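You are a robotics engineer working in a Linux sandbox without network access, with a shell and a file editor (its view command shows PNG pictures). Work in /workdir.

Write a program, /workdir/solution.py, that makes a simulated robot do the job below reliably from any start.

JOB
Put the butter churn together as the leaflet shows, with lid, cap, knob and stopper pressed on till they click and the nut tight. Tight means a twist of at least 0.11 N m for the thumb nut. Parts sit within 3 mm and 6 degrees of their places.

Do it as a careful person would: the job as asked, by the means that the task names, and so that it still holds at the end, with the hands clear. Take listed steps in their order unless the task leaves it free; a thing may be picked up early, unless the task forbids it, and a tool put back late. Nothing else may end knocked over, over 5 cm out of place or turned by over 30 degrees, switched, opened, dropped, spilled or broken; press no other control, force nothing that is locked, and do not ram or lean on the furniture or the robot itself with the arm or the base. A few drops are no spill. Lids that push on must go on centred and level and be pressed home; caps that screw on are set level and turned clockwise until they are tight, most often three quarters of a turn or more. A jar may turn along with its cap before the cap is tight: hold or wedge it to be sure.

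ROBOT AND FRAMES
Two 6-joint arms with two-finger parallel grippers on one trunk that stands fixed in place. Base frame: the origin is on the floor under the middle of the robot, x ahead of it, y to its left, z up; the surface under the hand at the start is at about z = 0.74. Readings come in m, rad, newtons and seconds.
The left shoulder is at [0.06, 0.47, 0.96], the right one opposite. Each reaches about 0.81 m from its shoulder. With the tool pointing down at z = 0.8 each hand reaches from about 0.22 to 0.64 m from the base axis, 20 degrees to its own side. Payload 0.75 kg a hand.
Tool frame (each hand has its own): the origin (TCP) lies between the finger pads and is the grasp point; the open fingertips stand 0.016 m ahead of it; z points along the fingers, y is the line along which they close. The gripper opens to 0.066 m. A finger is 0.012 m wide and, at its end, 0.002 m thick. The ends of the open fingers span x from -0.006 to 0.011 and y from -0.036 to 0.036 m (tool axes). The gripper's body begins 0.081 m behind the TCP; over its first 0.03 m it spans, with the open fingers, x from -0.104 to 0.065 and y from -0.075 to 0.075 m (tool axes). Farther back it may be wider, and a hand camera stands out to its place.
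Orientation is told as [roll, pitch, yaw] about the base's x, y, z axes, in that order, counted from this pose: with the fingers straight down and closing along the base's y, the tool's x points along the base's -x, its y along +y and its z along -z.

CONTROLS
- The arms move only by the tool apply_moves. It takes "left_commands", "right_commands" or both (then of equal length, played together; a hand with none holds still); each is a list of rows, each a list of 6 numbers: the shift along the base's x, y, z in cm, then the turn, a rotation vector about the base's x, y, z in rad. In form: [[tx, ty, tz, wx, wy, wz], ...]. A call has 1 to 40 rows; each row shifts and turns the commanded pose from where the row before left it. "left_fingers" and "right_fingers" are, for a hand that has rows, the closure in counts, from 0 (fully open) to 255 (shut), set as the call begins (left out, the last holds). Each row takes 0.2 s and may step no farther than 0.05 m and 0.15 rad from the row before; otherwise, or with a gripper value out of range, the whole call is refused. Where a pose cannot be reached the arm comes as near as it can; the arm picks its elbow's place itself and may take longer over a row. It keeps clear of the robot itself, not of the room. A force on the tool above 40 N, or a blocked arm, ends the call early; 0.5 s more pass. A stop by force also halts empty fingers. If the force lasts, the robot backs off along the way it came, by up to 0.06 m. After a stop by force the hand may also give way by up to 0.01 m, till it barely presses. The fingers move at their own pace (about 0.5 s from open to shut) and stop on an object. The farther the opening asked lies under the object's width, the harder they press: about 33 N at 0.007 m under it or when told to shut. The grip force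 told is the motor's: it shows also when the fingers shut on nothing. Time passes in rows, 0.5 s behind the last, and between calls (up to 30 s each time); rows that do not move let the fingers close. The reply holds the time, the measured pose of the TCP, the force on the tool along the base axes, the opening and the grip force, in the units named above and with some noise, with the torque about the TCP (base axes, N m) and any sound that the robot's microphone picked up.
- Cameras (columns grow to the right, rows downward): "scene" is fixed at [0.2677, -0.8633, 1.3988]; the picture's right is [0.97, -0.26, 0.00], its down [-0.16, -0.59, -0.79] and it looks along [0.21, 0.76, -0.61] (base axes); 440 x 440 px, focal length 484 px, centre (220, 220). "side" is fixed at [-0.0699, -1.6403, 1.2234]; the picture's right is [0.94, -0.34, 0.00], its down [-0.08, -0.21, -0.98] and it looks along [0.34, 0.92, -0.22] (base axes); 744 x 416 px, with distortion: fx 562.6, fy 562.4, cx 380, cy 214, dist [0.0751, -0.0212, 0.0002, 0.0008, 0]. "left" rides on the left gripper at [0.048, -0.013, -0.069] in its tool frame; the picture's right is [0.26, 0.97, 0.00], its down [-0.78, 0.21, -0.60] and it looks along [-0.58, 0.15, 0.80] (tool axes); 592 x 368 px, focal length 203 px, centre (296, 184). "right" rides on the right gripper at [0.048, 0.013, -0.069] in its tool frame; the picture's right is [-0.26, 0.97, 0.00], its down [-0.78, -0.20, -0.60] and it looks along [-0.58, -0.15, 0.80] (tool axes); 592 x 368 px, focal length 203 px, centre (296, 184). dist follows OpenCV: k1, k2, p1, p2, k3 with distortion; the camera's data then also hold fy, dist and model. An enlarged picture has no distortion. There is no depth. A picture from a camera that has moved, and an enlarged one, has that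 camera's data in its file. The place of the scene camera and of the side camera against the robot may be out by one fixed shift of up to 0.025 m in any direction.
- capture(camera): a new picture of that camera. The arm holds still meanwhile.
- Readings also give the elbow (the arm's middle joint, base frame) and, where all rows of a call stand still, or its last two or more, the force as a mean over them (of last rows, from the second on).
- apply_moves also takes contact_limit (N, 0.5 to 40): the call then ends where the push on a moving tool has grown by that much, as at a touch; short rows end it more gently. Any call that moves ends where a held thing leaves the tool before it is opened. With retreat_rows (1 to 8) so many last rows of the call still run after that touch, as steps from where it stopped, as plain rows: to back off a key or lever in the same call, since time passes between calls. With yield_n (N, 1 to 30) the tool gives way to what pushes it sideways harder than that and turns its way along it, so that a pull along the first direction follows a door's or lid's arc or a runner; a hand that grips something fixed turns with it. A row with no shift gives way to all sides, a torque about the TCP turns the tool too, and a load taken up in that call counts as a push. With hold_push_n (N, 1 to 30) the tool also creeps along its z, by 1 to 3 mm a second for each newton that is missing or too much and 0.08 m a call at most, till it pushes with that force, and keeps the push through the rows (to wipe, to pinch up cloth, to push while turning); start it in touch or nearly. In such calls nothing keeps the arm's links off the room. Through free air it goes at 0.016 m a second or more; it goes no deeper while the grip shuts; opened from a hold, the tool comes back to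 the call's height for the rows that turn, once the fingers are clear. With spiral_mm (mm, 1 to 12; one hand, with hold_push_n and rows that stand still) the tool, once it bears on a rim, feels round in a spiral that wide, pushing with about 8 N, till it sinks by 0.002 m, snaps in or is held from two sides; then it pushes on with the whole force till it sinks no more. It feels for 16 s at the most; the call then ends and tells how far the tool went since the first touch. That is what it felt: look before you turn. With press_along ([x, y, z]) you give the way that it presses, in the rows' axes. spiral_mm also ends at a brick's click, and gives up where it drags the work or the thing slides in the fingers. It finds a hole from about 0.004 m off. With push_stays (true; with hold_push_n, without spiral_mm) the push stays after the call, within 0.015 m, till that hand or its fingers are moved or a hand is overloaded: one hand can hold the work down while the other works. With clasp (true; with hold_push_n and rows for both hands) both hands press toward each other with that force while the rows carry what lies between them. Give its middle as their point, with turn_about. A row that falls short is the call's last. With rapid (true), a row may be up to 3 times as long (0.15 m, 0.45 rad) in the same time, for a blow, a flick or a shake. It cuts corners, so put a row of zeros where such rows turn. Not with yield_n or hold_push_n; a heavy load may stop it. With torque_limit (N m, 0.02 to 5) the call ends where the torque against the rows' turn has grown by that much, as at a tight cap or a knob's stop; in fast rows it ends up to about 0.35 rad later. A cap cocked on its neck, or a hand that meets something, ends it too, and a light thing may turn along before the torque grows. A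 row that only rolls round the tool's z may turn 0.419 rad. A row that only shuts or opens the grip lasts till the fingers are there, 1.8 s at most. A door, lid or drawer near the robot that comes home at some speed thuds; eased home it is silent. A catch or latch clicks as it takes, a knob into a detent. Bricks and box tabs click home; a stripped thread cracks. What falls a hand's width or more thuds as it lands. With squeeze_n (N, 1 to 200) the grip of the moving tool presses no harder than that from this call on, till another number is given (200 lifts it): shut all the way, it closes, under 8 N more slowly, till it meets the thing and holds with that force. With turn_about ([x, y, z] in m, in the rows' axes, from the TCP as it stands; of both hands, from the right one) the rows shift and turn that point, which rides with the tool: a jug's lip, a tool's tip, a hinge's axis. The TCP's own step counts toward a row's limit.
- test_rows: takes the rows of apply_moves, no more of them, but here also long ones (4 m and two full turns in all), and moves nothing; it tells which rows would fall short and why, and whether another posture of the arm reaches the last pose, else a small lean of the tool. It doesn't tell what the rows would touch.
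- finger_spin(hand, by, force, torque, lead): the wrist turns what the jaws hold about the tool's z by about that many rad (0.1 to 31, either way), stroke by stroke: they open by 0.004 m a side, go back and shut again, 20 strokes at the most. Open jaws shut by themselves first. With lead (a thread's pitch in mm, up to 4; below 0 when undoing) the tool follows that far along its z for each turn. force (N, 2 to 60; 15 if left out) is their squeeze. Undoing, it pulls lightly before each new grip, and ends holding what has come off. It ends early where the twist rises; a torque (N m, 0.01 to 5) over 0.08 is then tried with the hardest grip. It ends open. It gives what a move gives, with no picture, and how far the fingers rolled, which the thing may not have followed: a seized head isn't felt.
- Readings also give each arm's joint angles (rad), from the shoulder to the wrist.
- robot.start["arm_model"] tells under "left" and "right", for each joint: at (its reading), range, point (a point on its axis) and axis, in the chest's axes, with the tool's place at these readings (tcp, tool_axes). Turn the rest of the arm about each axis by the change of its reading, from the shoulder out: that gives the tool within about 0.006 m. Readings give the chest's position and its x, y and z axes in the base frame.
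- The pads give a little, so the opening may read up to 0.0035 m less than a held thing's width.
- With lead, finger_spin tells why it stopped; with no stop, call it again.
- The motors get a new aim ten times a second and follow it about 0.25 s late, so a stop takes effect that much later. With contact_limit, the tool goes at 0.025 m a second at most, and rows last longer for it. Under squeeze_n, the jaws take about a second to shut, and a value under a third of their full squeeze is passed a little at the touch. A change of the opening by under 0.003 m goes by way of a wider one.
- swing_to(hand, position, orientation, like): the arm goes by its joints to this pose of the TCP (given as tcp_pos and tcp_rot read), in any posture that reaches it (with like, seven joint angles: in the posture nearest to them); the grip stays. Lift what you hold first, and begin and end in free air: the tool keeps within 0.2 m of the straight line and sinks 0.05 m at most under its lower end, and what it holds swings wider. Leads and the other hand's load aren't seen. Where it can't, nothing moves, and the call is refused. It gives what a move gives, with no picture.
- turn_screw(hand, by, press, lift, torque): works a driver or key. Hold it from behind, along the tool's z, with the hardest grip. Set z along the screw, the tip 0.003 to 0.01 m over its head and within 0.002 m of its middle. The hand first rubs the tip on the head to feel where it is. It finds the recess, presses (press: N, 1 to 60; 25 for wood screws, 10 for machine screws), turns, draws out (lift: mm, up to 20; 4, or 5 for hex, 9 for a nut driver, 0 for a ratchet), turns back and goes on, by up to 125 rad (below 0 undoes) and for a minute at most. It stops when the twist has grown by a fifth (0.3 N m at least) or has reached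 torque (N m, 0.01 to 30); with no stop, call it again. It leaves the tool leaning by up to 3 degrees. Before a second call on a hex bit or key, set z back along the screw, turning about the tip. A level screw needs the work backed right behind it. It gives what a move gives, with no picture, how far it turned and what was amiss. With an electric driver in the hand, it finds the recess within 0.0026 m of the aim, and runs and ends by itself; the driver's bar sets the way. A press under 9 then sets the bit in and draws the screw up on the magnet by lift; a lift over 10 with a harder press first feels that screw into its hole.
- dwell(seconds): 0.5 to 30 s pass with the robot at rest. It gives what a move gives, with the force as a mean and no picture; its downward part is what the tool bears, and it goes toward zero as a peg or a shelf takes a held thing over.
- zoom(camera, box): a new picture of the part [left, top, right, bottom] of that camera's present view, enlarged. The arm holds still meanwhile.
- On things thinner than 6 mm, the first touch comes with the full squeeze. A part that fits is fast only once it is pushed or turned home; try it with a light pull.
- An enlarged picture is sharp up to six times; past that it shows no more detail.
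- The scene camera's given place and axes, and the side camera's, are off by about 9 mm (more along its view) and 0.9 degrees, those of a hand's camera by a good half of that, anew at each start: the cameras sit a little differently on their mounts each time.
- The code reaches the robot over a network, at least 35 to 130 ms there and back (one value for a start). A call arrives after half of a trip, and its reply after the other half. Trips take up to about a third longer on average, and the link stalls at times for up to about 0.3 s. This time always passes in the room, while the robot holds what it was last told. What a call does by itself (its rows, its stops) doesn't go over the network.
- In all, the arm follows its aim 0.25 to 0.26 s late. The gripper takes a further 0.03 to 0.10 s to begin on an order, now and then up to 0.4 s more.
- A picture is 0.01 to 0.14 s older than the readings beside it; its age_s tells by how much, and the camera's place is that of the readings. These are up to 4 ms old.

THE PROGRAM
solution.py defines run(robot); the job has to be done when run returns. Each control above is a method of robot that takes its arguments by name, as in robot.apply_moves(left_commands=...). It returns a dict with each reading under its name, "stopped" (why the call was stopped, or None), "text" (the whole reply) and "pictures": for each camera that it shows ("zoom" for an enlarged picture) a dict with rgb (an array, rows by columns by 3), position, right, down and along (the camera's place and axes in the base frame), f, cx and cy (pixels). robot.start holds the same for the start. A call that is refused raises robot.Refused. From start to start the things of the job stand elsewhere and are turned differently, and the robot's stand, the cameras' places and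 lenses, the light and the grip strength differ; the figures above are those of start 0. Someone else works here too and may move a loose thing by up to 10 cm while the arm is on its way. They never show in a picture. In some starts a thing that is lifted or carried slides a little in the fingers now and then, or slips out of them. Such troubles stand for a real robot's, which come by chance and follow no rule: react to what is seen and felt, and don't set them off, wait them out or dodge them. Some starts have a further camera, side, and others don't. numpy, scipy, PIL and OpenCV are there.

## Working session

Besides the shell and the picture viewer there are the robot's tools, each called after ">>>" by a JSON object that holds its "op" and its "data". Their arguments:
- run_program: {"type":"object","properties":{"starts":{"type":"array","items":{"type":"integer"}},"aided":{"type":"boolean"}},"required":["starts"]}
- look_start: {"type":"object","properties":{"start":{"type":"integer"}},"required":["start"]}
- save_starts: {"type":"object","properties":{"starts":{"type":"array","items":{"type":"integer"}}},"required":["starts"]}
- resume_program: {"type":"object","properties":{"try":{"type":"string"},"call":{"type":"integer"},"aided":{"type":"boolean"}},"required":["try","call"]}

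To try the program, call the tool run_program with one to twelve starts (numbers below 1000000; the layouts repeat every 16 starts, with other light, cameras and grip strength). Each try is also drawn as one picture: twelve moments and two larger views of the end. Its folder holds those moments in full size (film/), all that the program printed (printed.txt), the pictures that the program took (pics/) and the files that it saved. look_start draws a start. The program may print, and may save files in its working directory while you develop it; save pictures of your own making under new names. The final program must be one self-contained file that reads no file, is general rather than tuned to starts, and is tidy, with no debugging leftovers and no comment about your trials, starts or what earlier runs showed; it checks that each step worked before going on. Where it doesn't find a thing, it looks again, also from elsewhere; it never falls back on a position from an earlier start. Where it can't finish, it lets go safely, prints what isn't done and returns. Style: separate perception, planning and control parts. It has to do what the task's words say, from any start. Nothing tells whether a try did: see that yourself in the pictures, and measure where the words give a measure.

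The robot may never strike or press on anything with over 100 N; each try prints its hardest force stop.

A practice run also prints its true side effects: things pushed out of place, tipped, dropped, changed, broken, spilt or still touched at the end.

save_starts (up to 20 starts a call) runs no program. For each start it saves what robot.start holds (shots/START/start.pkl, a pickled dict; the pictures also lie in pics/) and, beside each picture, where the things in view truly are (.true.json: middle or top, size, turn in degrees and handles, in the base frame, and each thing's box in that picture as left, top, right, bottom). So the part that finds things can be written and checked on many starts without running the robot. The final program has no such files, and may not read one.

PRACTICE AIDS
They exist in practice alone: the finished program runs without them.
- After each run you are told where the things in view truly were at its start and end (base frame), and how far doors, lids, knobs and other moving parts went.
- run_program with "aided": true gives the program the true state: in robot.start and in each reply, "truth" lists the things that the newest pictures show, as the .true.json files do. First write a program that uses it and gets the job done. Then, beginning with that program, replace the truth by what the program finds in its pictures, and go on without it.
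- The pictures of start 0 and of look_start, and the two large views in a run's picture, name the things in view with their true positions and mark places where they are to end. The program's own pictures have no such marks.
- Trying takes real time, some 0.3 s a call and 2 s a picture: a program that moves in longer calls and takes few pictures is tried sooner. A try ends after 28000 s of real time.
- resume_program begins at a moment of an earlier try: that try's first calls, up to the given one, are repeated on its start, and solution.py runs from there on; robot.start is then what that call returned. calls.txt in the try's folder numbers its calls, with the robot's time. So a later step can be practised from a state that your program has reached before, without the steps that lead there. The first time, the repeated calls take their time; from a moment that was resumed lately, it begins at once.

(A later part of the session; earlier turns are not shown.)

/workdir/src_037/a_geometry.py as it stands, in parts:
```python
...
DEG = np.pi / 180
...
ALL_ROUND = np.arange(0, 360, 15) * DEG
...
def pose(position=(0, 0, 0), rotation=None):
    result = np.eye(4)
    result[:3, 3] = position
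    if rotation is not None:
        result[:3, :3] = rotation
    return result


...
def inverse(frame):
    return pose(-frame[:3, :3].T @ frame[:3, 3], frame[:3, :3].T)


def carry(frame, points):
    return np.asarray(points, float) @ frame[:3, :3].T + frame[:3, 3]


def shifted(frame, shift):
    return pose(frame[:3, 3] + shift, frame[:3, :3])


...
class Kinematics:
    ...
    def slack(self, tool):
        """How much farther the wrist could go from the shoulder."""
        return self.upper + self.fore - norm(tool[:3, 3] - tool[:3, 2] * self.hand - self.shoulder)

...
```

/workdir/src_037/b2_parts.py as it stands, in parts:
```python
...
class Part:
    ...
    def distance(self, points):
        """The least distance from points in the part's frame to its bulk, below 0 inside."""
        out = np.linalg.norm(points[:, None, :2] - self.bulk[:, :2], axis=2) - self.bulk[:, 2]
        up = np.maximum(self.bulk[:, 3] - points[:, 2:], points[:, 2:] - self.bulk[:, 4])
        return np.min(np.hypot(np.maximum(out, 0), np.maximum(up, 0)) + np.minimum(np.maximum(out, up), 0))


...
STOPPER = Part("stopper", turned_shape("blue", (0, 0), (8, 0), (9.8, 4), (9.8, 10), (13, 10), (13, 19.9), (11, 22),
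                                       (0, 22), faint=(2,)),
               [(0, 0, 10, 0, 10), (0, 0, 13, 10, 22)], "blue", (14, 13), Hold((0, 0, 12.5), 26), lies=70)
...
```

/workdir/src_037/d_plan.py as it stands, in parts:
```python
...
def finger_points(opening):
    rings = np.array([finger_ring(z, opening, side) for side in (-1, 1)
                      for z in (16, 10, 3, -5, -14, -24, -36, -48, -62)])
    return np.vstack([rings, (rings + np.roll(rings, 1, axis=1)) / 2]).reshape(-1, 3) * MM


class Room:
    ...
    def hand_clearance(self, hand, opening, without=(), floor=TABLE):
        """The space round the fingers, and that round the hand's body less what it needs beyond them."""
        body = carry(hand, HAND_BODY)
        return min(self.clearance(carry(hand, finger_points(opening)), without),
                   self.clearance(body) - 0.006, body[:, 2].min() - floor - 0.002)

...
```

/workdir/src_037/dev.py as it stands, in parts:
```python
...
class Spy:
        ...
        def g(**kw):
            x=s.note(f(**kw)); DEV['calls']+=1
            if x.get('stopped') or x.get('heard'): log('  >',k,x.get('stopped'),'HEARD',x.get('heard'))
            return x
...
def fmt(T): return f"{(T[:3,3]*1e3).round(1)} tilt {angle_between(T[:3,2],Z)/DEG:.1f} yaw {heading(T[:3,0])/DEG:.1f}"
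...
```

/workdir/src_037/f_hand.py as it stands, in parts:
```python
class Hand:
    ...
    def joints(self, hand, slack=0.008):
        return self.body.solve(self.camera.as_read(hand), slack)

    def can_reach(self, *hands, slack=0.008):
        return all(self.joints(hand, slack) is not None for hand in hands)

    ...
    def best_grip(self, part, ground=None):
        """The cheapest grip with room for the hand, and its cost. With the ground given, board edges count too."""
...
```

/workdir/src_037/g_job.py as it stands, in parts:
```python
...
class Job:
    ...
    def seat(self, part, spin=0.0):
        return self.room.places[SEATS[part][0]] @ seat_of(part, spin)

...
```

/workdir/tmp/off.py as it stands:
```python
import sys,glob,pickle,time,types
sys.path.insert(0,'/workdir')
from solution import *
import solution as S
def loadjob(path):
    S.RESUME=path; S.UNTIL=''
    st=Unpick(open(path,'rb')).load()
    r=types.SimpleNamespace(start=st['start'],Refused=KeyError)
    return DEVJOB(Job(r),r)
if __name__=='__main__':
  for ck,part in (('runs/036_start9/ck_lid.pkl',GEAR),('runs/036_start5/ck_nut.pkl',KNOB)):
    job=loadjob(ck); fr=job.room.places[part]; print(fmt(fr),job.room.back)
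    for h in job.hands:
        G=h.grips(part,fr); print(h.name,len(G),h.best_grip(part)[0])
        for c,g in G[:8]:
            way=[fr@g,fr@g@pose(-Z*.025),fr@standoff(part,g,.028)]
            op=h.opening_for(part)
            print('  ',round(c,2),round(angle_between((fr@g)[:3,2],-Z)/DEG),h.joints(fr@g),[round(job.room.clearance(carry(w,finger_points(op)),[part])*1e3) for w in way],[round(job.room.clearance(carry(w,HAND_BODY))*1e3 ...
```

```bash
cd /workdir; grep -h "gripped" runs/037_start*/log.txt | grep -v "0.0[12]" | grep " 0.00[345]" | cut -c1-150; for s in 2 4 10; do echo "#### $s"; sed -n '/===== paddle/,$p' runs/037_start$s/log.txt | grep -v "   truth [^pj]" | cut -c1-200 | head -42; done
```

```text
[93 136s]   gripped 0.0034 21.7 [ 51.1 -53.9 116.6] tilt 155.1 yaw -89.7 [ 0.61  0.86  0.93  0.41  1.14 -1.06]
[63 102s]   gripped 0.0035 33.3 [ 39.9 -53.3 119.5] tilt 160.1 yaw 153.1 [-0.75  0.83  0.97  0.12  1.04 -0.35]
[65 93s]   gripped 0.0041 32.9 [  2.5 -52.7 126.9] tilt 179.7 yaw -131.5 [0.95 0.68 1.2  0.04 1.25 0.09]
[70 108s]   gripped 0.0033 27.8 [  2.3 -51.5 127.5] tilt 179.4 yaw -135.3 [-0.78  0.87  0.86  0.    1.39 -1.57]
[67 95s]   gripped 0.0041 32.9 [  3.8 -52.8 126.4] tilt 180.0 yaw -132.2 [ 0.76  0.7   1.16 -0.04  1.31 -0.04]
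[69 96s]   gripped 0.0032 33.3 [  1.6 -52.8 127.4] tilt 179.8 yaw -125.0 [ 0.91  0.7   1.17 -0.07  1.26 -0.03]
[69 111s]   gripped 0.0055 30.7 [ 64.2 -51.8 106.4] tilt 144.8 yaw -112.5 [ 0.75  0.87  0.98  0.26  0.71 -0.48]
[78 118s]   gripped 0.0041 32.9 [ 42.2 -54.2 120.4] tilt 160.0 yaw 166.4 [-0.76  0.82  0.99  0.31  1.02 -0.65]
[78 127s]   gripped 0.0041 31.8 [  2.4 -54.2 125.8] tilt 179.9 yaw 145.9 [-0.65  0.67  1.23 -0.06  1.26 -0.04]
[81 123s]   gripped 0.0032 28.4 [  3.7 -54.9 126.9] tilt 179.7 yaw 155.1 [-0.49  0.7   1.16 -0.06  1.28 -0.03]
#### 2
[80 117s] ===== paddle
[87 123s] sight paddle 0.49 1.00 n128 td0.34 [646.5 -28.5 747. ] tilt 39.6 yaw 99.2 v13
[88 123s] SETBACK the right hand cannot take the paddle
[88 123s]    truth jar [0.283, 0.006, 0.805] 116.0 tilt 0 [0.74, 0.87]
[88 123s]    truth paddle [0.625, -0.029, 0.814] 91.0 tilt 0 [0.74, 0.888]
[98 136s] sight paddle 0.22 0.70 n218 td0.69 [599.6 -25.3 750. ] tilt 57.7 yaw 106.8 v17
[98 136s] SETBACK the paddle is not where it was
[98 136s]    truth jar [0.283, 0.006, 0.805] 116.0 tilt 0 [0.74, 0.87]
[98 136s]    truth paddle [0.625, -0.029, 0.814] 91.0 tilt 0 [0.74, 0.888]
[102 143s] scout paddle 0.71 0.97 m0.70 n324 [629.9 -28.4 744.1] tilt 1.4 yaw 89.2 err[6 0 4] T0 cpu 11
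[108 147s] sight paddle 0.41 0.93 n164 td0.14 [679.7 -29.3 777.1] tilt 16.3 yaw 94.9 v21
[111 151s] sight paddle 0.33 0.75 n170 td0.11 [669.7 -31.2 777.1] tilt 13.8 yaw 102.4 v22
[113 154s] sight paddle 0.18 0.21 n291 td0.13 [675.7 -17.  777.8] tilt 24.4 yaw 107.9 v23
[113 154s] SETBACK the paddle is not where it was
[113 154s]    truth jar [0.283, 0.006, 0.805] 116.0 tilt 0 [0.74, 0.87]
[113 154s]    truth paddle [0.625, -0.029, 0.814] 91.0 tilt 0 [0.74, 0.888]
[119 166s] scout paddle 0.70 0.96 m0.68 n328 [629.7 -28.4 744.1] tilt 1.3 yaw 89.1 err[6 0 4] T0 cpu 13
[125 169s] sight paddle 0.39 0.59 n119 td0.13 [629.7 -20.8 767.1] tilt 9.1 yaw 87.8 v27
[128 174s] sight paddle 0.31 0.31 n247 td0.12 [655.3 -32.4 772.8] tilt 13.3 yaw 84.9 v28
[128 174s] SETBACK the paddle is not where it was
[128 174s]    truth jar [0.283, 0.006, 0.805] 116.0 tilt 0 [0.74, 0.87]
[128 174s]    truth paddle [0.625, -0.029, 0.814] 91.0 tilt 0 [0.74, 0.888]
[134 185s] scout paddle 0.69 0.97 m0.68 n307 [630.2 -28.8 744.1] tilt 1.3 yaw 89.3 err[ 7 -1  4] T0 cpu 15
[141 188s] sight paddle 0.50 0.50 n48 td2.62 [610.6  -9.2 750.8] tilt 14.2 yaw 88.0 v32
[144 193s] sight paddle 0.34 0.83 n159 td0.29 [613.8  -4.8 719.7] tilt 15.6 yaw 105.0 v33
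[144 193s] SETBACK the right arm cannot reach that far
[144 193s]    truth jar [0.283, 0.006, 0.805] 116.0 tilt 0 [0.74, 0.87]
[144 193s]    truth paddle [0.625, -0.029, 0.814] 91.0 tilt 0 [0.74, 0.888]
[151 201s] sight paddle 0.62 1.00 n139 td0.13 [620.9 -18.7 733.3] tilt 2.5 yaw 91.4 v35
[154 204s] sight paddle 0.61 0.98 n171 td0.15 [626.7 -23.7 733.5] tilt 0.2 yaw 90.9 v36
[156 207s] sight paddle 0.63 0.97 n213 td0.09 [626.3 -24.5 734.3] tilt 0.1 yaw 91.4 v37
[156 207s]   miss [-2.67 -0.97 -0.74] 0.5
[158 210s] sight paddle 0.61 0.98 n218 td0.09 [626.1 -24.3 734. ] tilt 0.2 yaw 91.2 v38
[158 210s]   miss [ 0.56 -1.06  1.39] 0.2
[160 213s]   gripped 0.0086 33.4 [97.5  1.2 94.4] tilt 130.0 yaw 115.8 [0.67 0.92 0.95 0.   0.43 0.01]
[162 215s]   load 0.60 0.97 [95.8  0.8 93.9] tilt 130.1 yaw 116.1 0.0086 v39
[165 231s] sight jar 0.14 0.50 n54 td2.85 [315.6  30.1 736.9] tilt 4.9 yaw 14.8 v40
[165 231s] SETBACK the jar is not where it was
[165 231s]    truth jar [0.283, 0.006, 0.805] 116.0 tilt 0 [0.74, 0.87]
[165 231s]    truth paddle [0.22, 0.001, 0.957] 32.0 tilt 5 [0.879, 1.034]
[170 248s] churn jar 0.79 m0.75 [282.4  -0.3 740.6] tilt 0.6 yaw 0.2 err[-1 -6  1] T0
[173 260s] sight jar 0.16 0.50 n53 td2.92 [309.4  30.3 742.4] tilt 4.6 yaw 14.9 v41
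#### 4
[81 114s] ===== paddle
[87 120s] sight paddle 0.59 0.50 n78 td0.50 [596.8  65.9 730.9] tilt 24.8 yaw 109.3 v14
[90 124s] sight paddle 0.34 0.67 n124 td0.75 [592.4  63.6 730.8] tilt 33.0 yaw 114.7 v15
[90 124s] SETBACK the right arm cannot reach that far
[90 124s]    truth jar [0.293, -0.011, 0.805] -164.0 tilt 0 [0.74, 0.87]
[90 124s]    truth paddle [0.615, 0.005, 0.814] 43.0 tilt 0 [0.74, 0.888]
[100 146s] sight paddle 0.42 0.50 n104 td0.80 [575.7  55.8 750.5] tilt 33.7 yaw 94.8 v19
[103 149s] sight paddle 0.31 1.00 n94 td0.51 [563.9  52.6 753. ] tilt 40.4 yaw 98.9 v20
[105 152s] sight paddle 0.20 0.40 n144 td0.19 [566.3  60.2 759.9] tilt 38.9 yaw 93.7 v21
[105 152s] SETBACK the paddle is not where it was
[105 152s]    truth jar [0.293, -0.011, 0.805] -164.0 tilt 0 [0.74, 0.87]
[105 152s]    truth paddle [0.547, 0.072, 0.767] -94.0 tilt 110 [0.689, 0.845]
[111 163s] scout paddle 0.65 0.98 m0.64 n300 [496.1  47.3 806.7] tilt 106.3 yaw -90.6 err[14  5 19] T110 cpu 18
[117 167s] sight paddle 0.50 0.98 n302 td0.09 [496.   47.9 784.4] tilt 106.2 yaw -90.4 v25
[118 167s] SETBACK the left hand cannot take the paddle
[118 167s]    truth jar [0.293, -0.011, 0.805] -164.0 tilt 0 [0.74, 0.87]
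[118 167s]    truth paddle [0.547, 0.072, 0.767] -94.0 tilt 110 [0.689, 0.845]
[126 173s] sight paddle 0.52 0.98 n296 td0.10 [496.   47.9 784.2] tilt 106.1 yaw -90.3 v29
[127 173s] SETBACK the left hand cannot take the paddle
[127 173s]    truth jar [0.293, -0.011, 0.805] -164.0 tilt 0 [0.74, 0.87]
[127 173s]    truth paddle [0.547, 0.072, 0.767] -94.0 tilt 110 [0.689, 0.845]
[135 179s] sight paddle 0.52 0.98 n296 td0.10 [495.8  48.3 784.9] tilt 106.3 yaw -90.6 v33
[136 179s] SETBACK the left hand cannot take the paddle
[136 179s]    truth jar [0.293, -0.011, 0.805] -164.0 tilt 0 [0.74, 0.87]
[136 179s]    truth paddle [0.547, 0.072, 0.767] -94.0 tilt 110 [0.689, 0.845]
[144 184s] sight paddle 0.53 0.98 n296 td0.10 [495.6  48.4 784.7] tilt 106.3 yaw -90.6 v37
[145 184s] SETBACK the left hand cannot take the paddle
[145 184s]    truth jar [0.293, -0.011, 0.805] -164.0 tilt 0 [0.74, 0.87]
[145 184s]    truth paddle [0.547, 0.072, 0.767] -94.0 tilt 110 [0.689, 0.845]
[153 190s] sight paddle 0.61 0.97 n296 td0.15 [495.9  48.  784. ] tilt 106.1 yaw -90.4 v41
[154 190s] SETBACK the left hand cannot take the paddle
[154 190s]    truth jar [0.293, -0.011, 0.805] -164.0 tilt 0 [0.74, 0.87]
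[154 190s]    truth paddle [0.547, 0.072, 0.767] -94.0 tilt 110 [0.689, 0.845]
[155 199s] END ['jar'] cpu 26
#### 10
[75 122s] ===== paddle
[82 136s] sight paddle 0.63 0.50 n132 td0.67 [651.1 -66.7 736.5] tilt 7.5 yaw 116.3 v11
[85 140s] sight paddle 0.69 1.00 n191 td0.12 [660.2 -69.  740.1] tilt 4.9 yaw 119.0 v12
[87 144s] sight paddle 0.67 1.00 n199 td0.10 [671.  -81.4 741.5] tilt 0.3 yaw 118.8 v13
[87 144s]   miss [0.29 1.12 0.13] 0.3
[89 147s]   gripped 0.0088 33.4 [104.2  -1.3  87.6] tilt 125.2 yaw 93.6 [ 0.54  0.89  1.06  0.44  0.27 -0.41]
[91 149s]   load 0.66 1.00 [102.3  -0.5  87.1] tilt 125.3 yaw 93.6 0.0088 v14
[93 157s] sight jar 0.15 0.50 n131 td0.51 [318.3  13.9 725.7] tilt 2.4 yaw -30.6 v15
[93 157s] SETBACK the jar is not where it was
[93 157s]    truth jar [0.29, -0.006, 0.805] 160.0 tilt 0 [0.74, 0.87]
[93 157s]    truth paddle [0.32, -0.096, 0.951] -133.0 tilt 2 [0.874, 1.027]
[99 175s] churn jar 0.82 m0.76 [292.2  -3.2 740.2] tilt 0.2 yaw 0.2 err[2 3 0] T0
[102 188s] sight jar 0.65 0.50 n117 td0.22 [313.5 -12.3 732.9] tilt 0.8 yaw -30.6 v16
[103 188s] sight jar 0.56 0.50 n119 td0.13 [311.5 -14.1 730. ] tilt 0.4 yaw -30.6 v17
[104 188s]   load 0.72 0.96 [102.7  -0.1  86.6] tilt 124.7 yaw 93.8 0.0088 v18
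[106 192s] sight jar 0.70 0.50 n10 td4.22 [304.   -9.6 730.1] tilt 1.5 yaw -30.6 v19
[106 192s] SETBACK the jar is not where it was
[106 192s]    truth jar [0.29, -0.006, 0.805] 160.0 tilt 0 [0.74, 0.87]
[106 192s]    truth paddle [0.253, 0.001, 0.968] 63.0 tilt 3 [0.891, 1.045]
[108 195s]   > apply_moves stopped in row 4 (right hand): the force on the tool passed its limit at 40 N (the readings are from after the stop) (hand on the other arm); the commanded pose is now the m
[108 195s] route lacks 0.0007
[112 208s] churn jar 0.84 m0.84 [292.1  -3.1 740.2] tilt 0.2 yaw -0.1 err[2 3 0] T0
[114 216s] sight jar 0.61 0.50 n128 td0.25 [299.7  -7.9 740.5] tilt 2.0 yaw -30.6 v20
[115 216s] sight jar 0.58 0.50 n124 td0.22 [298.6   2.1 744.4] tilt 0.1 yaw -30.6 v21
[116 216s]   load 0.73 1.00 [102.6  -0.1  86.8] tilt 124.8 yaw 94.0 0.0088 v22
[118 222s] sight jar 0.00 0.50 n0 tdinf [299.4   1.  747. ] tilt 0.0 yaw -30.6 v23
[118 222s] SETBACK the jar is not where it was
[118 222s]    truth jar [0.29, -0.006, 0.805] 160.0 tilt 0 [0.74, 0.87]
[118 222s]    truth paddle [0.314, -0.004, 0.953] -135.0 tilt 5 [0.875, 1.032]
[123 234s] churn jar 0.82 m0.76 [292.   -3.2 740.2] tilt 0.2 yaw 0.2 err[2 3 0] T0
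[125 241s] sight jar 0.62 0.50 n150 td0.14 [299.3   1.5 744.9] tilt 0.3 yaw -30.6 v24
[126 241s] sight jar 0.56 0.50 n146 td0.12 [298.7  -0.1 744.9] tilt 0.2 yaw -30.6 v25
[127 241s]   load 0.72 1.00 [102.6   0.   86.9] tilt 124.9 yaw 94.3 0.0088 v26
[129 247s] sight jar 0.22 0.50 n22 td3.28 [306.7  10.8 738.1] tilt 5.4 yaw -30.7 v27
[129 247s] SETBACK the jar is not where it was
[129 247s]    truth jar [0.29, -0.006, 0.805] 160.0 tilt 0 [0.74, 0.87]
[129 247s]    truth paddle [0.295, -0.003, 0.924] -132.0 tilt 1 [0.85, 0.999]
[135 261s] churn jar 0.83 m0.77 [292.3  -3.1 740.2] tilt 0.2 yaw -0.2 err[3 3 0] T0
[137 269s] sight jar 0.61 0.50 n145 td0.16 [297.    0.4 744.6] tilt 0.2 yaw -30.6 v28
[138 269s] sight jar 0.57 0.50 n143 td0.13 [298.7  -0.5 744.8] tilt 0.2 yaw -30.6 v29
[139 269s]   load 0.73 1.00 [102.4  -0.   87. ] tilt 125.0 yaw 94.4 0.0088 v30
[141 275s] sight jar 0.00 0.50 n0 tdinf [298.7  -1.6 747.6] tilt 0.0 yaw -30.6 v31
```

```bash
cd /workdir; echo "### 7"; sed -n '/===== nut/,$p' runs/037_start7/log.txt | grep -v "   truth [^nl]\|truth leaf" | grep -n "stroke\|SETBACK\|tighten\|INSPECT\|HEARD\|truth\|lacks" | cut -c1-200 | head -90
```

```text
### 7
12:[370 515s]   INSPECT wheel 0.69 0.77 n417 [-0.1  0.2 -0.5] tilt 0.3 yaw -118.7 v121
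25:[381 528s]    truth nut [0.258, 0.04, 0.922] -120.0 tilt 0 [0.916, 0.928]
33:[399 566s]   INSPECT nut 0.78 0.95 n188 [-0.1 -2.9  6.7] tilt 0.6 yaw -105.1 v133
34:[399 566s]    truth nut [0.258, 0.038, 0.922] 47.0 tilt 0 [0.916, 0.928]
47:[414 595s]   stroke False 2.8495341766366025 0.05714565217313735
49:[419 606s]   INSPECT nut 0.52 0.99 n182 [-0.9 -7.6  5.6] tilt 4.3 yaw -105.0 v141
50:[419 606s]    truth nut [0.255, 0.038, 0.921] 86.0 tilt 0 [0.915, 0.927]
57:[428 628s]   stroke False 2.8220564128017194 0.06650217733660094
59:[433 639s]   INSPECT nut 0.74 0.99 n187 [-0.5  0.   5.4] tilt 0.2 yaw -105.0 v146
60:[433 639s]    truth nut [0.252, 0.036, 0.92] 170.0 tilt 0 [0.914, 0.926]
69:[444 660s]   stroke False 2.8728404546226773 0.07360442884324313
71:[449 671s]   INSPECT nut 0.74 0.97 n187 [-0.7 -0.   4.4] tilt 1.5 yaw -105.0 v152
72:[449 671s]    truth nut [0.252, 0.036, 0.919] -164.0 tilt 0 [0.913, 0.925]
79:[457 688s]   > apply_moves stopped in row 22 (right hand): the held thing left the tool; the commanded pose is now the measured one HEARD None
80:[457 688s] SETBACK stopped in row 22 (right hand): the held thing left the tool; the commanded pose is now the measured one
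81:[457 688s]    truth lid [0.29, 0.041, 0.891] -173.0 tilt 0 [0.862, 0.92]
82:[457 688s]    truth nut [0.252, 0.036, 0.918] 48.0 tilt 0 [0.912, 0.924]
88:[476 720s]   INSPECT nut 0.76 1.00 n186 [-0.6  0.1  4.3] tilt 0.5 yaw -105.0 v160
89:[476 720s]    truth nut [0.251, 0.036, 0.918] 48.0 tilt 0 [0.912, 0.924]
102:[491 749s]   stroke False 2.839515608648915 0.07436524342402678
104:[496 760s]   INSPECT nut 0.17 0.83 n156 [ 0.2  3.6 -2.1] tilt 6.6 yaw -105.2 v168
105:[496 760s]    truth nut [0.249, 0.036, 0.917] 88.0 tilt 0 [0.911, 0.923]
106:[496 760s] SETBACK the nut is not where it was
107:[496 760s]    truth lid [0.286, 0.041, 0.891] -172.0 tilt 0 [0.862, 0.92]
108:[496 760s]    truth nut [0.249, 0.036, 0.917] 88.0 tilt 0 [0.911, 0.923]
117:[519 811s]   INSPECT nut 0.00 0.50 n0 [-0.   2.8  5.3] tilt 0.0 yaw -105.0 v174
118:[519 811s]    truth nut [0.249, 0.036, 0.917] 88.0 tilt 0 [0.911, 0.923]
119:[519 811s] SETBACK the nut is not where it was
120:[519 811s]    truth lid [0.287, 0.041, 0.891] -172.0 tilt 0 [0.862, 0.92]
121:[519 811s]    truth nut [0.249, 0.036, 0.917] 88.0 tilt 0 [0.911, 0.923]
130:[540 848s]   INSPECT nut 0.00 0.50 n0 [-0.   2.8  5.3] tilt 0.0 yaw -105.0 v180
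131:[540 848s]    truth nut [0.248, 0.036, 0.917] 88.0 tilt 0 [0.911, 0.923]
132:[540 848s] SETBACK the nut is not where it was
133:[540 848s]    truth lid [0.286, 0.041, 0.891] -172.0 tilt 0 [0.862, 0.92]
134:[540 848s]    truth nut [0.248, 0.036, 0.917] 88.0 tilt 0 [0.911, 0.923]
141:[559 882s]   INSPECT nut 0.00 0.50 n0 [-0.   2.8  5.3] tilt 0.0 yaw -105.0 v185
142:[559 882s]    truth nut [0.248, 0.036, 0.917] 89.0 tilt 0 [0.911, 0.923]
143:[559 882s] SETBACK the nut is not where it was
144:[559 882s]    truth lid [0.286, 0.041, 0.891] -172.0 tilt 0 [0.862, 0.92]
145:[559 882s]    truth nut [0.248, 0.036, 0.917] 89.0 tilt 0 [0.911, 0.923]
154:[580 918s]   INSPECT nut 0.00 0.50 n0 [0.  2.8 5.3] tilt 0.0 yaw -105.0 v191
155:[580 918s]    truth nut [0.249, 0.036, 0.917] 89.0 tilt 0 [0.911, 0.923]
156:[580 918s] SETBACK the nut is not where it was
157:[580 918s]    truth lid [0.287, 0.041, 0.891] -172.0 tilt 0 [0.862, 0.92]
158:[580 918s]    truth nut [0.249, 0.036, 0.917] 89.0 tilt 0 [0.911, 0.923]
167:[601 954s]   INSPECT nut 0.00 0.50 n0 [0.  2.8 5.4] tilt 0.0 yaw -105.0 v197
168:[601 954s]    truth nut [0.249, 0.036, 0.917] 89.0 tilt 0 [0.911, 0.923]
169:[601 954s] SETBACK the nut is not where it was
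170:[601 954s]    truth lid [0.287, 0.041, 0.891] -172.0 tilt 0 [0.862, 0.92]
171:[601 954s]    truth nut [0.249, 0.036, 0.917] 89.0 tilt 0 [0.911, 0.923]
```

```bash
cd /workdir; echo "### 8"; sed -n '/===== wheel/,$p' runs/037_start8/log.txt | grep -v "   truth [^w]" | cut -c1-200 | head -30;  echo "### 9"; sed -n '/===== stopper/,$p' runs/037_start9/log.txt | grep -v "   truth [^s]" | cut -c1-200 | head -40; echo "### 11"; sed -n '/===== knob/,$p' runs/037_start11/log.txt | grep -v "   truth [^kw]" | cut -c1-200 | head -50
```

```text
### 8
[258 354s] ===== wheel
[262 361s] sight wheel 0.80 1.00 n128 td0.15 [ 728.9 -221.1  747.4] tilt 13.1 yaw 179.9 v91
[265 365s] sight wheel 0.58 0.91 n438 td0.03 [ 729.  -220.4  746.9] tilt 13.2 yaw 179.3 v92
[267 369s] sight wheel 0.54 0.89 n371 td0.05 [ 729.5 -220.   746.9] tilt 12.7 yaw 179.6 v93
[267 369s]   miss [-0.74 -0.72 -1.93] 0.9
[269 371s] sight wheel 0.54 0.87 n368 td0.05 [ 729.3 -220.   747.3] tilt 12.6 yaw 179.6 v94
[269 371s]   miss [-1.49 -0.58 -0.33] 0.4
[271 374s] sight wheel 0.48 0.93 n390 td0.05 [ 729.8 -219.9  746.7] tilt 12.5 yaw 179.5 v95
[271 374s]   miss [ 3.15  0.34 -0.3 ] 0.6
[273 376s] sight wheel 0.50 0.89 n388 td0.04 [ 729.8 -220.6  746.9] tilt 12.5 yaw 179.3 v96
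[273 376s]   miss [-0.79 -0.04 -0.85] 0.2
[275 379s]   gripped 0.0201 31.6 [19.8 -0.  26. ] tilt 119.8 yaw 19.7 [ 0.4   1.09  0.94 -0.51  0.3   0.69]
[278 381s]   load 0.43 0.71 [19.9 -0.1 24.8] tilt 119.5 yaw 23.2 0.0201 v98
[278 381s] SETBACK the right hand has no room there
[278 381s]    truth wheel [0.745, -0.212, 0.789] 41.0 tilt 13 [0.754, 0.823]
[282 389s] SETBACK the right hand has no room there
[282 389s]    truth wheel [0.746, -0.213, 0.838] 41.0 tilt 14 [0.804, 0.873]
[286 395s] SETBACK the right hand has no room there
[286 395s]    truth wheel [0.746, -0.211, 0.888] 40.0 tilt 14 [0.853, 0.923]
[289 401s] SETBACK the right hand has no room there
[289 401s]    truth wheel [0.747, -0.212, 0.937] 40.0 tilt 15 [0.902, 0.973]
[292 406s] SETBACK the right hand has no room there
[292 406s]    truth wheel [0.747, -0.211, 0.99] 40.0 tilt 15 [0.954, 1.025]
[294 409s] SETBACK the right hand has no room there
[294 409s]    truth wheel [0.746, -0.211, 0.992] 40.0 tilt 15 [0.957, 1.028]
[296 411s] SETBACK the right hand has no room there
[296 411s]    truth wheel [0.746, -0.211, 0.993] 40.0 tilt 15 [0.957, 1.029]
[302 420s] END ['jar', 'paddle', 'lid', 'gear', 'cap'] cpu 41
### 9
[602 942s] ===== stopper
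[605 951s] sight stopper 0.57 1.00 n149 td0.15 [ 410.4 -311.2  747.7] tilt 3.0 yaw -0.0 v216
[609 953s] sight stopper 0.61 1.00 n149 td0.15 [ 410.6 -308.6  748.3] tilt 1.3 yaw 0.0 v217
[611 956s] sight stopper 0.56 1.00 n150 td0.15 [ 410.9 -309.4  748.1] tilt 0.5 yaw 0.0 v218
[611 956s]   miss [-1.33  0.76 -2.31] 0.7
[613 959s] sight stopper 0.56 1.00 n150 td0.14 [ 411.2 -309.4  748.4] tilt 0.1 yaw 0.0 v219
[613 959s]   miss [-1.56  0.98 -0.74] 0.7
[615 961s] sight stopper 0.58 1.00 n150 td0.14 [ 411.1 -309.3  748.1] tilt 0.4 yaw 0.0 v220
[615 961s]   miss [-0.47 -0.21  0.53] 0.7
[617 964s]   gripped 0.0244 28.9 [ 3.6  0.1 28. ] tilt 179.3 yaw -154.9 [ 0.42  0.48  1.94  0.02  0.74 -0.03]
[619 966s]   load 0.74 0.92 [ 2.1 -0.3 26.6] tilt 178.8 yaw -154.8 0.0244 v221
[619 966s] SETBACK the right hand has no room there
[619 966s]    truth stopper [0.41, -0.31, 0.785] -4.0 tilt 0 [0.774, 0.796]
[622 972s] SETBACK the right hand has no room there
[622 972s]    truth stopper [0.41, -0.309, 0.836] -4.0 tilt 0 [0.825, 0.847]
[625 978s] SETBACK the right hand has no room there
[625 978s]    truth stopper [0.41, -0.309, 0.886] -4.0 tilt 1 [0.874, 0.897]
[630 987s]   load 0.73 0.93 [ 2.  -0.3 26.7] tilt 178.7 yaw -154.8 0.0244 v222
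[632 991s]   lower 5.0 [-2.19  0.04 16.73] [-5.4 -3.3  4.3]
[633 993s]   lower 5.0 [-1.51  0.95 16.31] [-6.4 -5.2 21.5]
[638 998s] sight stopper 0.64 1.00 n150 td0.15 [ 299.3 -248.3  739.9] tilt 0.5 yaw 15.3 v223
[641 1000s] sight stopper 0.66 1.00 n149 td0.15 [ 300.8 -247.9  739. ] tilt 0.7 yaw 15.3 v224
[645 1003s] sight stopper 0.70 1.00 n148 td0.14 [ 300.1 -248.6  740.3] tilt 2.3 yaw 15.3 v225
[647 1006s] sight stopper 0.67 1.00 n149 td0.13 [ 299.1 -249.2  740.6] tilt 1.0 yaw 15.3 v226
[647 1006s]   miss [-0.86  0.27 -2.11] 0.4
[649 1008s] sight stopper 0.68 1.00 n149 td0.13 [ 299.  -249.5  740.5] tilt 0.5 yaw 15.3 v227
[649 1008s]   miss [-0.86  0.05  0.61] 0.2
[651 1012s]   gripped 0.0244 28.7 [ 3.9 -0.1 27.9] tilt 180.0 yaw -152.3 [ 0.74  0.37  2.2   0.02  0.56 -0.02]
[653 1014s]   load 0.73 0.94 [ 2.8 -0.2 26.6] tilt 179.9 yaw -152.3 0.0244 v228
[653 1014s] SETBACK the right hand has no room there
[653 1014s]    truth stopper [0.295, -0.25, 0.775] 11.0 tilt 0 [0.764, 0.786]
[656 1019s] SETBACK the right hand has no room there
[656 1019s]    truth stopper [0.293, -0.249, 0.825] 11.0 tilt 1 [0.814, 0.837]
[659 1025s] SETBACK the right hand has no room there
[659 1025s]    truth stopper [0.291, -0.248, 0.876] 11.0 tilt 1 [0.864, 0.887]
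[664 1033s]   load 0.73 0.94 [ 2.8 -0.2 26.6] tilt 179.9 yaw -152.3 0.0244 v229
[666 1038s]   lower 5.0 [-1.17 -0.9  17.89] [1.2 0.1 5.3]
[667 1040s]   lower 5.0 [-0.66 -0.33 16.38] [-1.6 -4.3 20. ]
[668 1041s]   lower 5.0 [-0.12  0.1  16.17] [-7.3 -8.6 24.1]
[673 1046s] sight stopper 0.63 1.00 n150 td0.15 [ 300.  -249.5  740. ] tilt 1.9 yaw 14.8 v230
### 11
[422 689s] ===== knob
[426 701s] sight knob 0.88 0.98 n164 td0.05 [555.7  81.9 745. ] tilt 2.1 yaw -0.0 v144
[430 704s] sight knob 0.89 0.98 n159 td0.06 [558.1  80.2 744.3] tilt 1.3 yaw -0.0 v145
[432 706s] sight knob 0.90 0.97 n154 td0.07 [559.2  80.3 744.2] tilt 0.6 yaw -0.0 v146
[432 706s]   miss [ 2.14 -2.18 -1.5 ] 0.8
[434 708s] sight knob 0.91 0.98 n153 td0.07 [559.3  80.4 744.5] tilt 0.3 yaw -0.0 v147
[434 708s]   miss [ 1.77 -1.64  0.27] 0.5
[436 711s] sight knob 0.92 0.98 n153 td0.07 [559.5  80.3 744.7] tilt 0.2 yaw -0.0 v148
[436 711s]   miss [ 2.43 -1.52  0.52] 0.4
[438 713s] sight knob 0.90 0.97 n152 td0.07 [559.5  80.4 744.9] tilt 0.1 yaw -0.0 v149
[438 713s]   miss [ 0.72  0.05 -1.46] 0.1
[440 716s]   gripped 0.0174 32.9 [ 8.2 -0.  33.8] tilt 160.0 yaw 140.3 [-0.66  0.96  1.03  0.01  0.76 -0.  ]
[442 718s]   load 0.87 0.95 [ 7.   0.1 32.3] tilt 160.1 yaw 140.2 0.0174 v150
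[445 728s]   load 0.89 0.87 [ 7.1  0.1 32.4] tilt 160.0 yaw 140.1 0.0174 v151
[447 732s]   lower 5.0 [-1.66 -1.84 18.7 ] [-1.8  1.9  4.2]
[448 734s]   lower 5.0 [-1.49 -1.76 14.69] [-2.1  0.5  7.6]
[449 736s]   lower 5.0 [-1.07 -1.87 14.29] [-1.4  1.1 18.2]
[454 741s] sight knob 0.89 1.00 n159 td0.06 [299.6 248.8 738.2] tilt 1.5 yaw -165.0 v152
[457 749s] sight knob 0.97 1.00 n163 td0.05 [298.5 247.7 740.4] tilt 0.4 yaw -165.0 v153
[461 751s] sight knob 0.91 1.00 n163 td0.06 [298.7 247.9 740.9] tilt 0.2 yaw -165.0 v154
[463 754s] sight knob 0.91 1.00 n163 td0.06 [298.7 248.2 741.1] tilt 0.1 yaw -165.0 v155
[463 754s]   miss [ 1.25 -1.04 -1.61] 0.8
[465 756s] sight knob 0.91 1.00 n163 td0.06 [298.9 248.  741.1] tilt 0.1 yaw -165.0 v156
[465 756s]   miss [ 0.22  0.18 -0.48] 0.6
[467 759s]   gripped 0.0179 32.7 [ 2.7 -0.3 32.5] tilt 179.4 yaw -57.8 [-0.75  0.34  2.22 -0.01  0.55  0.01]
[469 761s]   load 0.90 0.88 [ 1.7 -0.  31.1] tilt 179.2 yaw -57.8 0.0179 v157
[471 766s] sight lid 0.80 0.97 n316 td0.10 [279.1  -0.8 865.1] tilt 0.2 yaw 179.2 v158
[472 766s] sight lid 0.80 0.96 n280 td0.13 [279.6  -0.6 864.3] tilt 0.7 yaw 178.6 v159
[473 766s]   INSPECT wheel 0.72 0.92 n397 [ 0.6  0.5 -0.3] tilt 0.7 yaw -124.5 v160
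[473 766s]    truth wheel [0.257, 0.013, 0.902] 58.0 tilt 0 [0.879, 0.925]
[474 766s]   load 0.93 0.96 [ 1.7 -0.  31.2] tilt 179.2 yaw -57.8 0.0179 v161
[476 771s] track wheel 0.27 0.59 n257 [240.8  -2.4 876.4] tilt 1.1 yaw 54.0 v162
[476 771s] SETBACK the wheel has shifted
[476 771s]    truth wheel [0.257, 0.013, 0.902] 58.0 tilt 0 [0.879, 0.925]
[476 771s]    truth knob [0.275, 0.047, 0.944] -21.0 tilt 0 [0.928, 0.96]
[481 780s] sight lid 0.80 0.97 n280 td0.18 [279.6   1.  863.9] tilt 0.1 yaw 178.8 v163
[482 780s] sight lid 0.81 0.97 n279 td0.17 [279.6   0.7 864.1] tilt 0.0 yaw 178.8 v164
[483 780s]   INSPECT wheel 0.72 0.86 n400 [ 0.7  0.3 -0.5] tilt 0.5 yaw -124.7 v165
[483 780s]    truth wheel [0.257, 0.013, 0.902] 58.0 tilt 0 [0.879, 0.925]
[484 780s]   load 0.93 0.98 [ 1.7 -0.  31.2] tilt 179.2 yaw -57.8 0.0179 v166
[486 785s] track wheel 0.23 0.62 n284 [241.1  -1.4 878.5] tilt 0.6 yaw 54.0 v167
[486 785s] SETBACK the wheel has shifted
[486 785s]    truth wheel [0.257, 0.013, 0.902] 58.0 tilt 0 [0.879, 0.925]
[486 785s]    truth knob [0.275, 0.047, 0.944] -21.0 tilt 0 [0.928, 0.96]
[491 793s] sight lid 0.81 0.96 n283 td0.15 [280.    0.9 864. ] tilt 0.2 yaw 178.9 v168
[492 793s] sight lid 0.81 0.97 n280 td0.17 [279.8   0.7 864.3] tilt 0.2 yaw 179.1 v169
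[493 793s]   INSPECT wheel 0.72 0.82 n401 [ 0.7  0.2 -0.5] tilt 0.3 yaw -125.0 v170
[493 793s]    truth wheel [0.257, 0.013, 0.902] 58.0 tilt 0 [0.879, 0.925]
[494 793s]   load 0.93 0.98 [ 1.7 -0.  31.2] tilt 179.2 yaw -57.8 0.0179 v171
[496 799s] track wheel 0.24 0.59 n282 [240.9  -0.9 879.8] tilt 0.4 yaw 54.1 v172
```

```bash
cd /workdir; python3 tools.py tmp/a.png 3 0.7 runs/037_start7/v133.jpg runs/037_start7/v141.jpg runs/037_start7/v146.jpg runs/037_start7/v167.jpg runs/037_start7/v168.jpg runs/037_start7/v174.jpg runs/037_start11/v160.jpg runs/037_start11/v162.jpg runs/037_start11/v167.jpg;  sed -n '/===== nut/,$p' runs/037_start7/log.txt | sed -n '26,58p;100,104p' | cut -c1-170
```

```text
[381 528s]    truth nut [0.258, 0.04, 0.922] -120.0 tilt 0 [0.916, 0.928]
[388 552s] sight lid 0.70 0.90 n334 td0.08 [286.9  40.9 844.3] tilt 1.2 yaw -174.8 v128
[390 556s] sight lid 0.69 0.97 n329 td0.08 [284.3  42.5 845. ] tilt 0.3 yaw -175.3 v129
[392 559s] sight lid 0.69 0.97 n308 td0.06 [284.5  42.3 845.6] tilt 0.1 yaw -175.6 v130
[392 559s]   miss [ 2.37  0.82 -0.88] 0.1
[394 561s] sight lid 0.69 0.97 n305 td0.08 [284.5  42.3 845.5] tilt 0.0 yaw -175.6 v131
[394 561s]   miss [ 1.55 -0.08  0.31] 0.3
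[398 566s] sight lid 0.74 0.69 n118 td0.16 [298.4  36.7 862.5] tilt 1.2 yaw -171.9 v132
[399 566s]   INSPECT nut 0.78 0.95 n188 [-0.1 -2.9  6.7] tilt 0.6 yaw -105.1 v133
[399 566s]    truth nut [0.258, 0.038, 0.922] 47.0 tilt 0 [0.916, 0.928]
[400 566s] track lid 0.74 0.77 n116 [297.8  35.5 862.1] tilt 0.2 yaw -172.1 v134
[400 566s]   miss [ 2.18 -2.27  5.08] 1.4
[402 569s] track lid 0.72 0.73 n109 [298.   35.3 861.8] tilt 0.4 yaw -172.3 v135
[402 569s]   miss [-1.9  -2.04  1.41] 1.1
[404 571s] track lid 0.75 0.79 n107 [297.9  35.4 861.7] tilt 0.5 yaw -172.6 v136
[404 571s]   miss [-1.93 -0.95  1.52] 0.3
[406 574s] track lid 0.76 0.69 n114 [298.   35.3 862. ] tilt 0.9 yaw -173.0 v137
[406 574s]   miss [-1.51 -0.9   0.72] 0.2
[408 576s] track lid 0.79 0.67 n124 [298.   35.4 861.7] tilt 1.1 yaw -173.3 v138
[408 576s]   miss [-0.09 -0.09 -3.2 ] 0.3
[410 578s] track lid 0.79 0.62 n118 [298.1  35.3 861.7] tilt 1.3 yaw -173.5 v139
[410 578s]   miss [-1.25 -0.43  0.27] 0.2
[414 595s]   stroke False 2.8495341766366025 0.05714565217313735
[418 606s] sight lid 0.71 0.67 n119 td0.14 [294.7  33.6 862.6] tilt 1.9 yaw -170.0 v140
[419 606s]   INSPECT nut 0.52 0.99 n182 [-0.9 -7.6  5.6] tilt 4.3 yaw -105.0 v141
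[419 606s]    truth nut [0.255, 0.038, 0.921] 86.0 tilt 0 [0.915, 0.927]
[420 606s] track lid 0.65 0.67 n117 [295.4  31.2 863. ] tilt 0.1 yaw -170.1 v142
[420 606s]   miss [ 4.01 -5.02  4.07] 2.7
[422 609s] track lid 0.69 0.72 n116 [295.2  30.7 862. ] tilt 0.1 yaw -170.2 v143
[422 609s]   miss [ 0.03 -2.2  -1.56] 0.2
[424 611s] track lid 0.68 0.66 n112 [295.4  30.8 861.9] tilt 0.1 yaw -170.4 v144
[424 611s]   miss [-1.12 -0.9  -1.23] 0.1
[428 628s]   stroke False 2.8220564128017194 0.06650217733660094
[477 720s]   miss [  1.    -4.5  -74.73] 1.6
[479 723s] track lid 0.77 0.70 n122 [291.1  35.4 861.8] tilt 0.1 yaw -174.0 v162
[479 723s]   miss [ -0.49  -2.88 -11.01] 1.8
[481 725s] track lid 0.81 0.73 n123 [291.   35.4 861.7] tilt 0.2 yaw -174.0 v163
[481 725s]   miss [-0.8  -1.78 -6.2 ] 0.6
```

View /workdir/tmp/a.png

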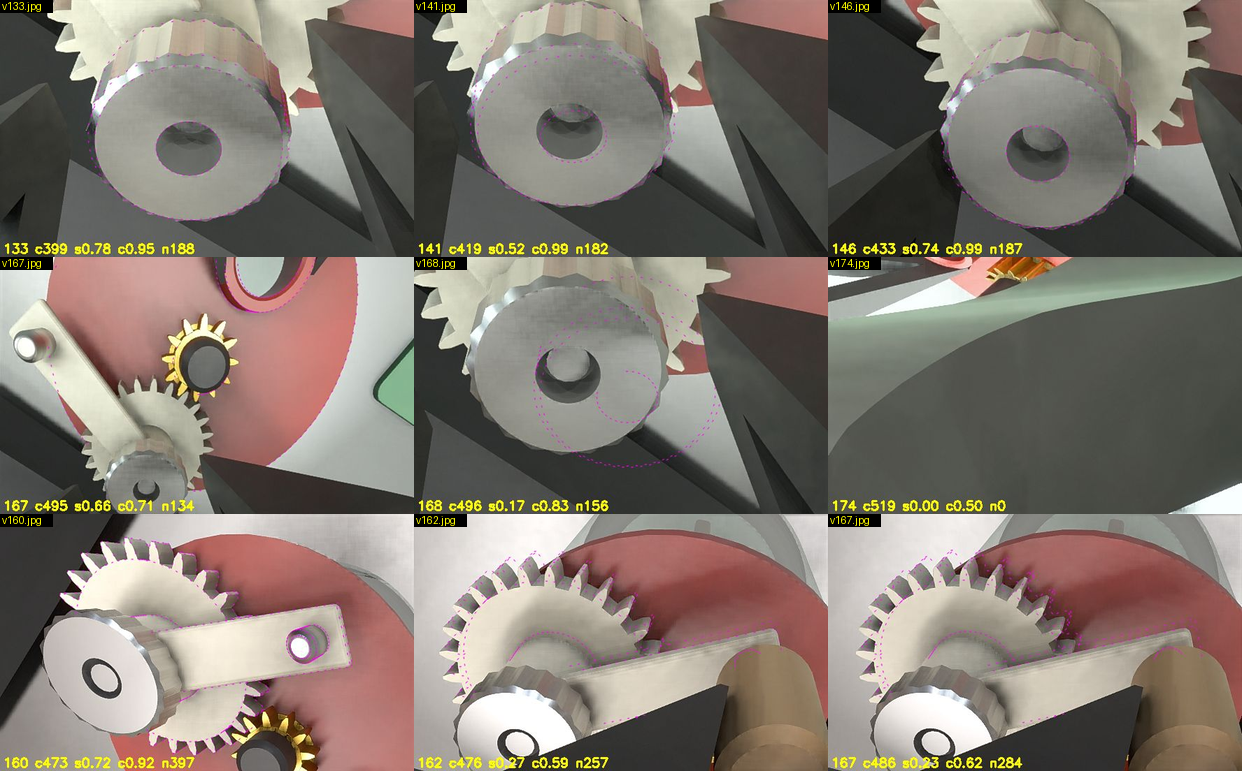

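```bash
cd /workdir; cat > tmp/o6.py <<'EOF'
import sys
sys.path.insert(0,'/workdir/tmp')
from off import *
job=loadjob('runs/037_start9/ck_knob.pkl'); room=job.room
for p,f in room.places.items(): print(p.name,fmt(f))
h=job.hands[1]; g=h.best_grip(STOPPER)[1]; print(h.camera.lean/DEG)
room.places.pop(STOPPER)
for spin in ALL_ROUND[::2]:
    H=job.seat(STOPPER,spin)@g.pose@pose(Z*.002)
    print(round(spin/DEG),h.joints(H,.015),h.can_reach(shifted(H,Z*.044)),round(h.body.slack(H)*1e3),round(room.hand_clearance(H,.038)*1e3,1),{p.name:round(p.distance(carry(inverse(f)@H,finger_points(.038)))*1e3) for p,f in room.places.items()})
EOF
python3 tmp/o6.py; grep -h "SETBACK" runs/037_start{3,5,9,11}/log.txt | cut -c1-100 | uniq -c -f2
```

```text
stopper [ 414.4 -303.3  744.2] tilt 1.2 yaw 0.0
jar [276.9  36.9 741.6] tilt 2.4 yaw -29.1
paddle [280.4  37.2 748.5] tilt 1.4 yaw -19.2
lid [280.7  40.4 863.5] tilt 1.4 yaw -177.8
gear [280.9  40.7 878.8] tilt 1.3 yaw -18.1
cap [281.   40.9 889.6] tilt 1.4 yaw -57.9
wheel [243.4  36.4 880.2] tilt 2.0 yaw -39.2
nut [243.3  39.9 912. ] tilt 0.9 yaw 120.9
knob [281.7   5.8 908.5] tilt 1.3 yaw 33.1
[-0.78  1.22 -0.01]
0 [ 1.11  0.89  0.67  0.01  1.59 -2.5 ] False 13 4.9 {'jar': 19, 'paddle': 18, 'lid': 5, 'gear': 13, 'cap': 14, 'wheel': 24, 'nut': 33, 'knob': 14}
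30 None False 13 2.1 {'jar': 19, 'paddle': 8, 'lid': 5, 'gear': 3, 'cap': 2, 'wheel': 22, 'nut': 18, 'knob': 22}
60 [1.1  0.89 0.67 0.01 1.58 2.73] False 13 0.2 {'jar': 19, 'paddle': 5, 'lid': 5, 'gear': 1, 'cap': 0, 'wheel': 14, 'nut': 21, 'knob': 7}
90 [1.1  0.9  0.66 0.01 1.59 2.2 ] False 12 -1.5 {'jar': 19, 'paddle': 5, 'lid': 5, 'gear': 1, 'cap': 0, 'wheel': 5, 'nut': 19, 'knob': -1}
120 None False 11 2.0 {'jar': 19, 'paddle': 16, 'lid': 5, 'gear': 9, 'cap': 12, 'wheel': 9, 'nut': 33, 'knob': 2}
150 None False 9 4.9 {'jar': 19, 'paddle': 26, 'lid': 5, 'gear': 19, 'cap': 23, 'wheel': 15, 'nut': 48, 'knob': 7}
180 None False 8 4.9 {'jar': 19, 'paddle': 20, 'lid': 5, 'gear': 13, 'cap': 16, 'wheel': 29, 'nut': 40, 'knob': 22}
210 None False 8 2.9 {'jar': 19, 'paddle': 9, 'lid': 5, 'gear': 3, 'cap': 4, 'wheel': 23, 'nut': 22, 'knob': 29}
240 None False 8 0.5 {'jar': 19, 'paddle': 5, 'lid': 5, 'gear': 1, 'cap': 1, 'wheel': 17, 'nut': 21, 'knob': 15}
270 None False 9 0.2 {'jar': 19, 'paddle': 5, 'lid': 5, 'gear': 1, 'cap': 0, 'wheel': 7, 'nut': 17, 'knob': 0}
300 None False 10 2.2 {'jar': 19, 'paddle': 14, 'lid': 5, 'gear': 9, 'cap': 10, 'wheel': 8, 'nut': 27, 'knob': 2}
330 [ 1.11  0.9   0.65  0.01  1.59 -1.98] False 12 2.2 {'jar': 19, 'paddle': 25, 'lid': 5, 'gear': 19, 'cap': 21, 'wheel': 9, 'nut': 42, 'knob': 2}
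      1 [262 459s] SETBACK the gear is not where it was
      1 [64 100s] SETBACK the jar is not where it was
      1 [205 314s] SETBACK the gear is not where it was
      1 [414 590s] SETBACK the right hand does not come to its place
      7 [619 966s] SETBACK the right hand has no room there
      7 [476 771s] SETBACK the wheel has shifted
```

```bash
cd /workdir; for s in 3 5; do echo "## $s"; grep -B6 -A12 "SETBACK" runs/037_start$s/log.txt | grep -v "truth [^gjn]\|truth gun" | cut -c1-150; done | head -120; grep -h "=====\|END" runs/037_start3/log.txt runs/037_start5/log.txt| cut -c1-50 | paste -sd' '
```

```text
## 3
[252 444s] CHECKPOINT lid call 252 cpu 61
[252 444s] ===== gear
[257 456s] sight gear 0.79 0.72 n209 td0.14 [ 561.4 -296.7  746.4] tilt 3.1 yaw 34.5 v65
[262 459s] sight gear 0.03 0.00 n201 td0.50 [ 561.3 -297.7  743. ] tilt 6.4 yaw 27.0 v67
[262 459s] SETBACK the gear is not where it was
[262 459s]    truth jar [0.292, 0.002, 0.805] 114.0 tilt 0 [0.74, 0.87]
[262 459s]    truth gear [0.641, -0.309, 0.753] 34.0 tilt 0 [0.748, 0.757]
[262 459s]    truth nut [0.565, -0.147, 0.754] -143.0 tilt 0 [0.748, 0.76]
[268 470s] scout gear 0.40 0.93 m0.39 n208 [ 642.7 -315.9  745. ] tilt 4.5 yaw 34.4 err[ 1 -7 -3] T0 cpu 62
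[272 473s] closer gear 0.76 0.72 m0.65 n215 [ 641.2 -314.5  744.3] tilt 1.4 yaw 34.0 err[ 0 -5 -4] T0 v69
## 5
[145 282s] ===== jar [168 320s] ===== paddle [206 376s] ===== lid [252 444s] ===== gear [340 560s] ===== cap [414 647s] ===== wheel [479 760s] ===== nut [647 1114s] ===== knob [715 1221s] ===== stopper [762 1290s] END ['jar', 'paddle', 'lid', 'gear', ' [55 83s] ===== jar [77 119s] ===== paddle [116 180s] ===== lid [168 261s] ===== gear [219 324s] ===== cap [282 381s] ===== wheel [320 439s] ===== nut [482 770s] ===== knob [558 879s] ===== stopper [631 988s] END ['jar', 'paddle', 'lid', 'gear', 'c
```

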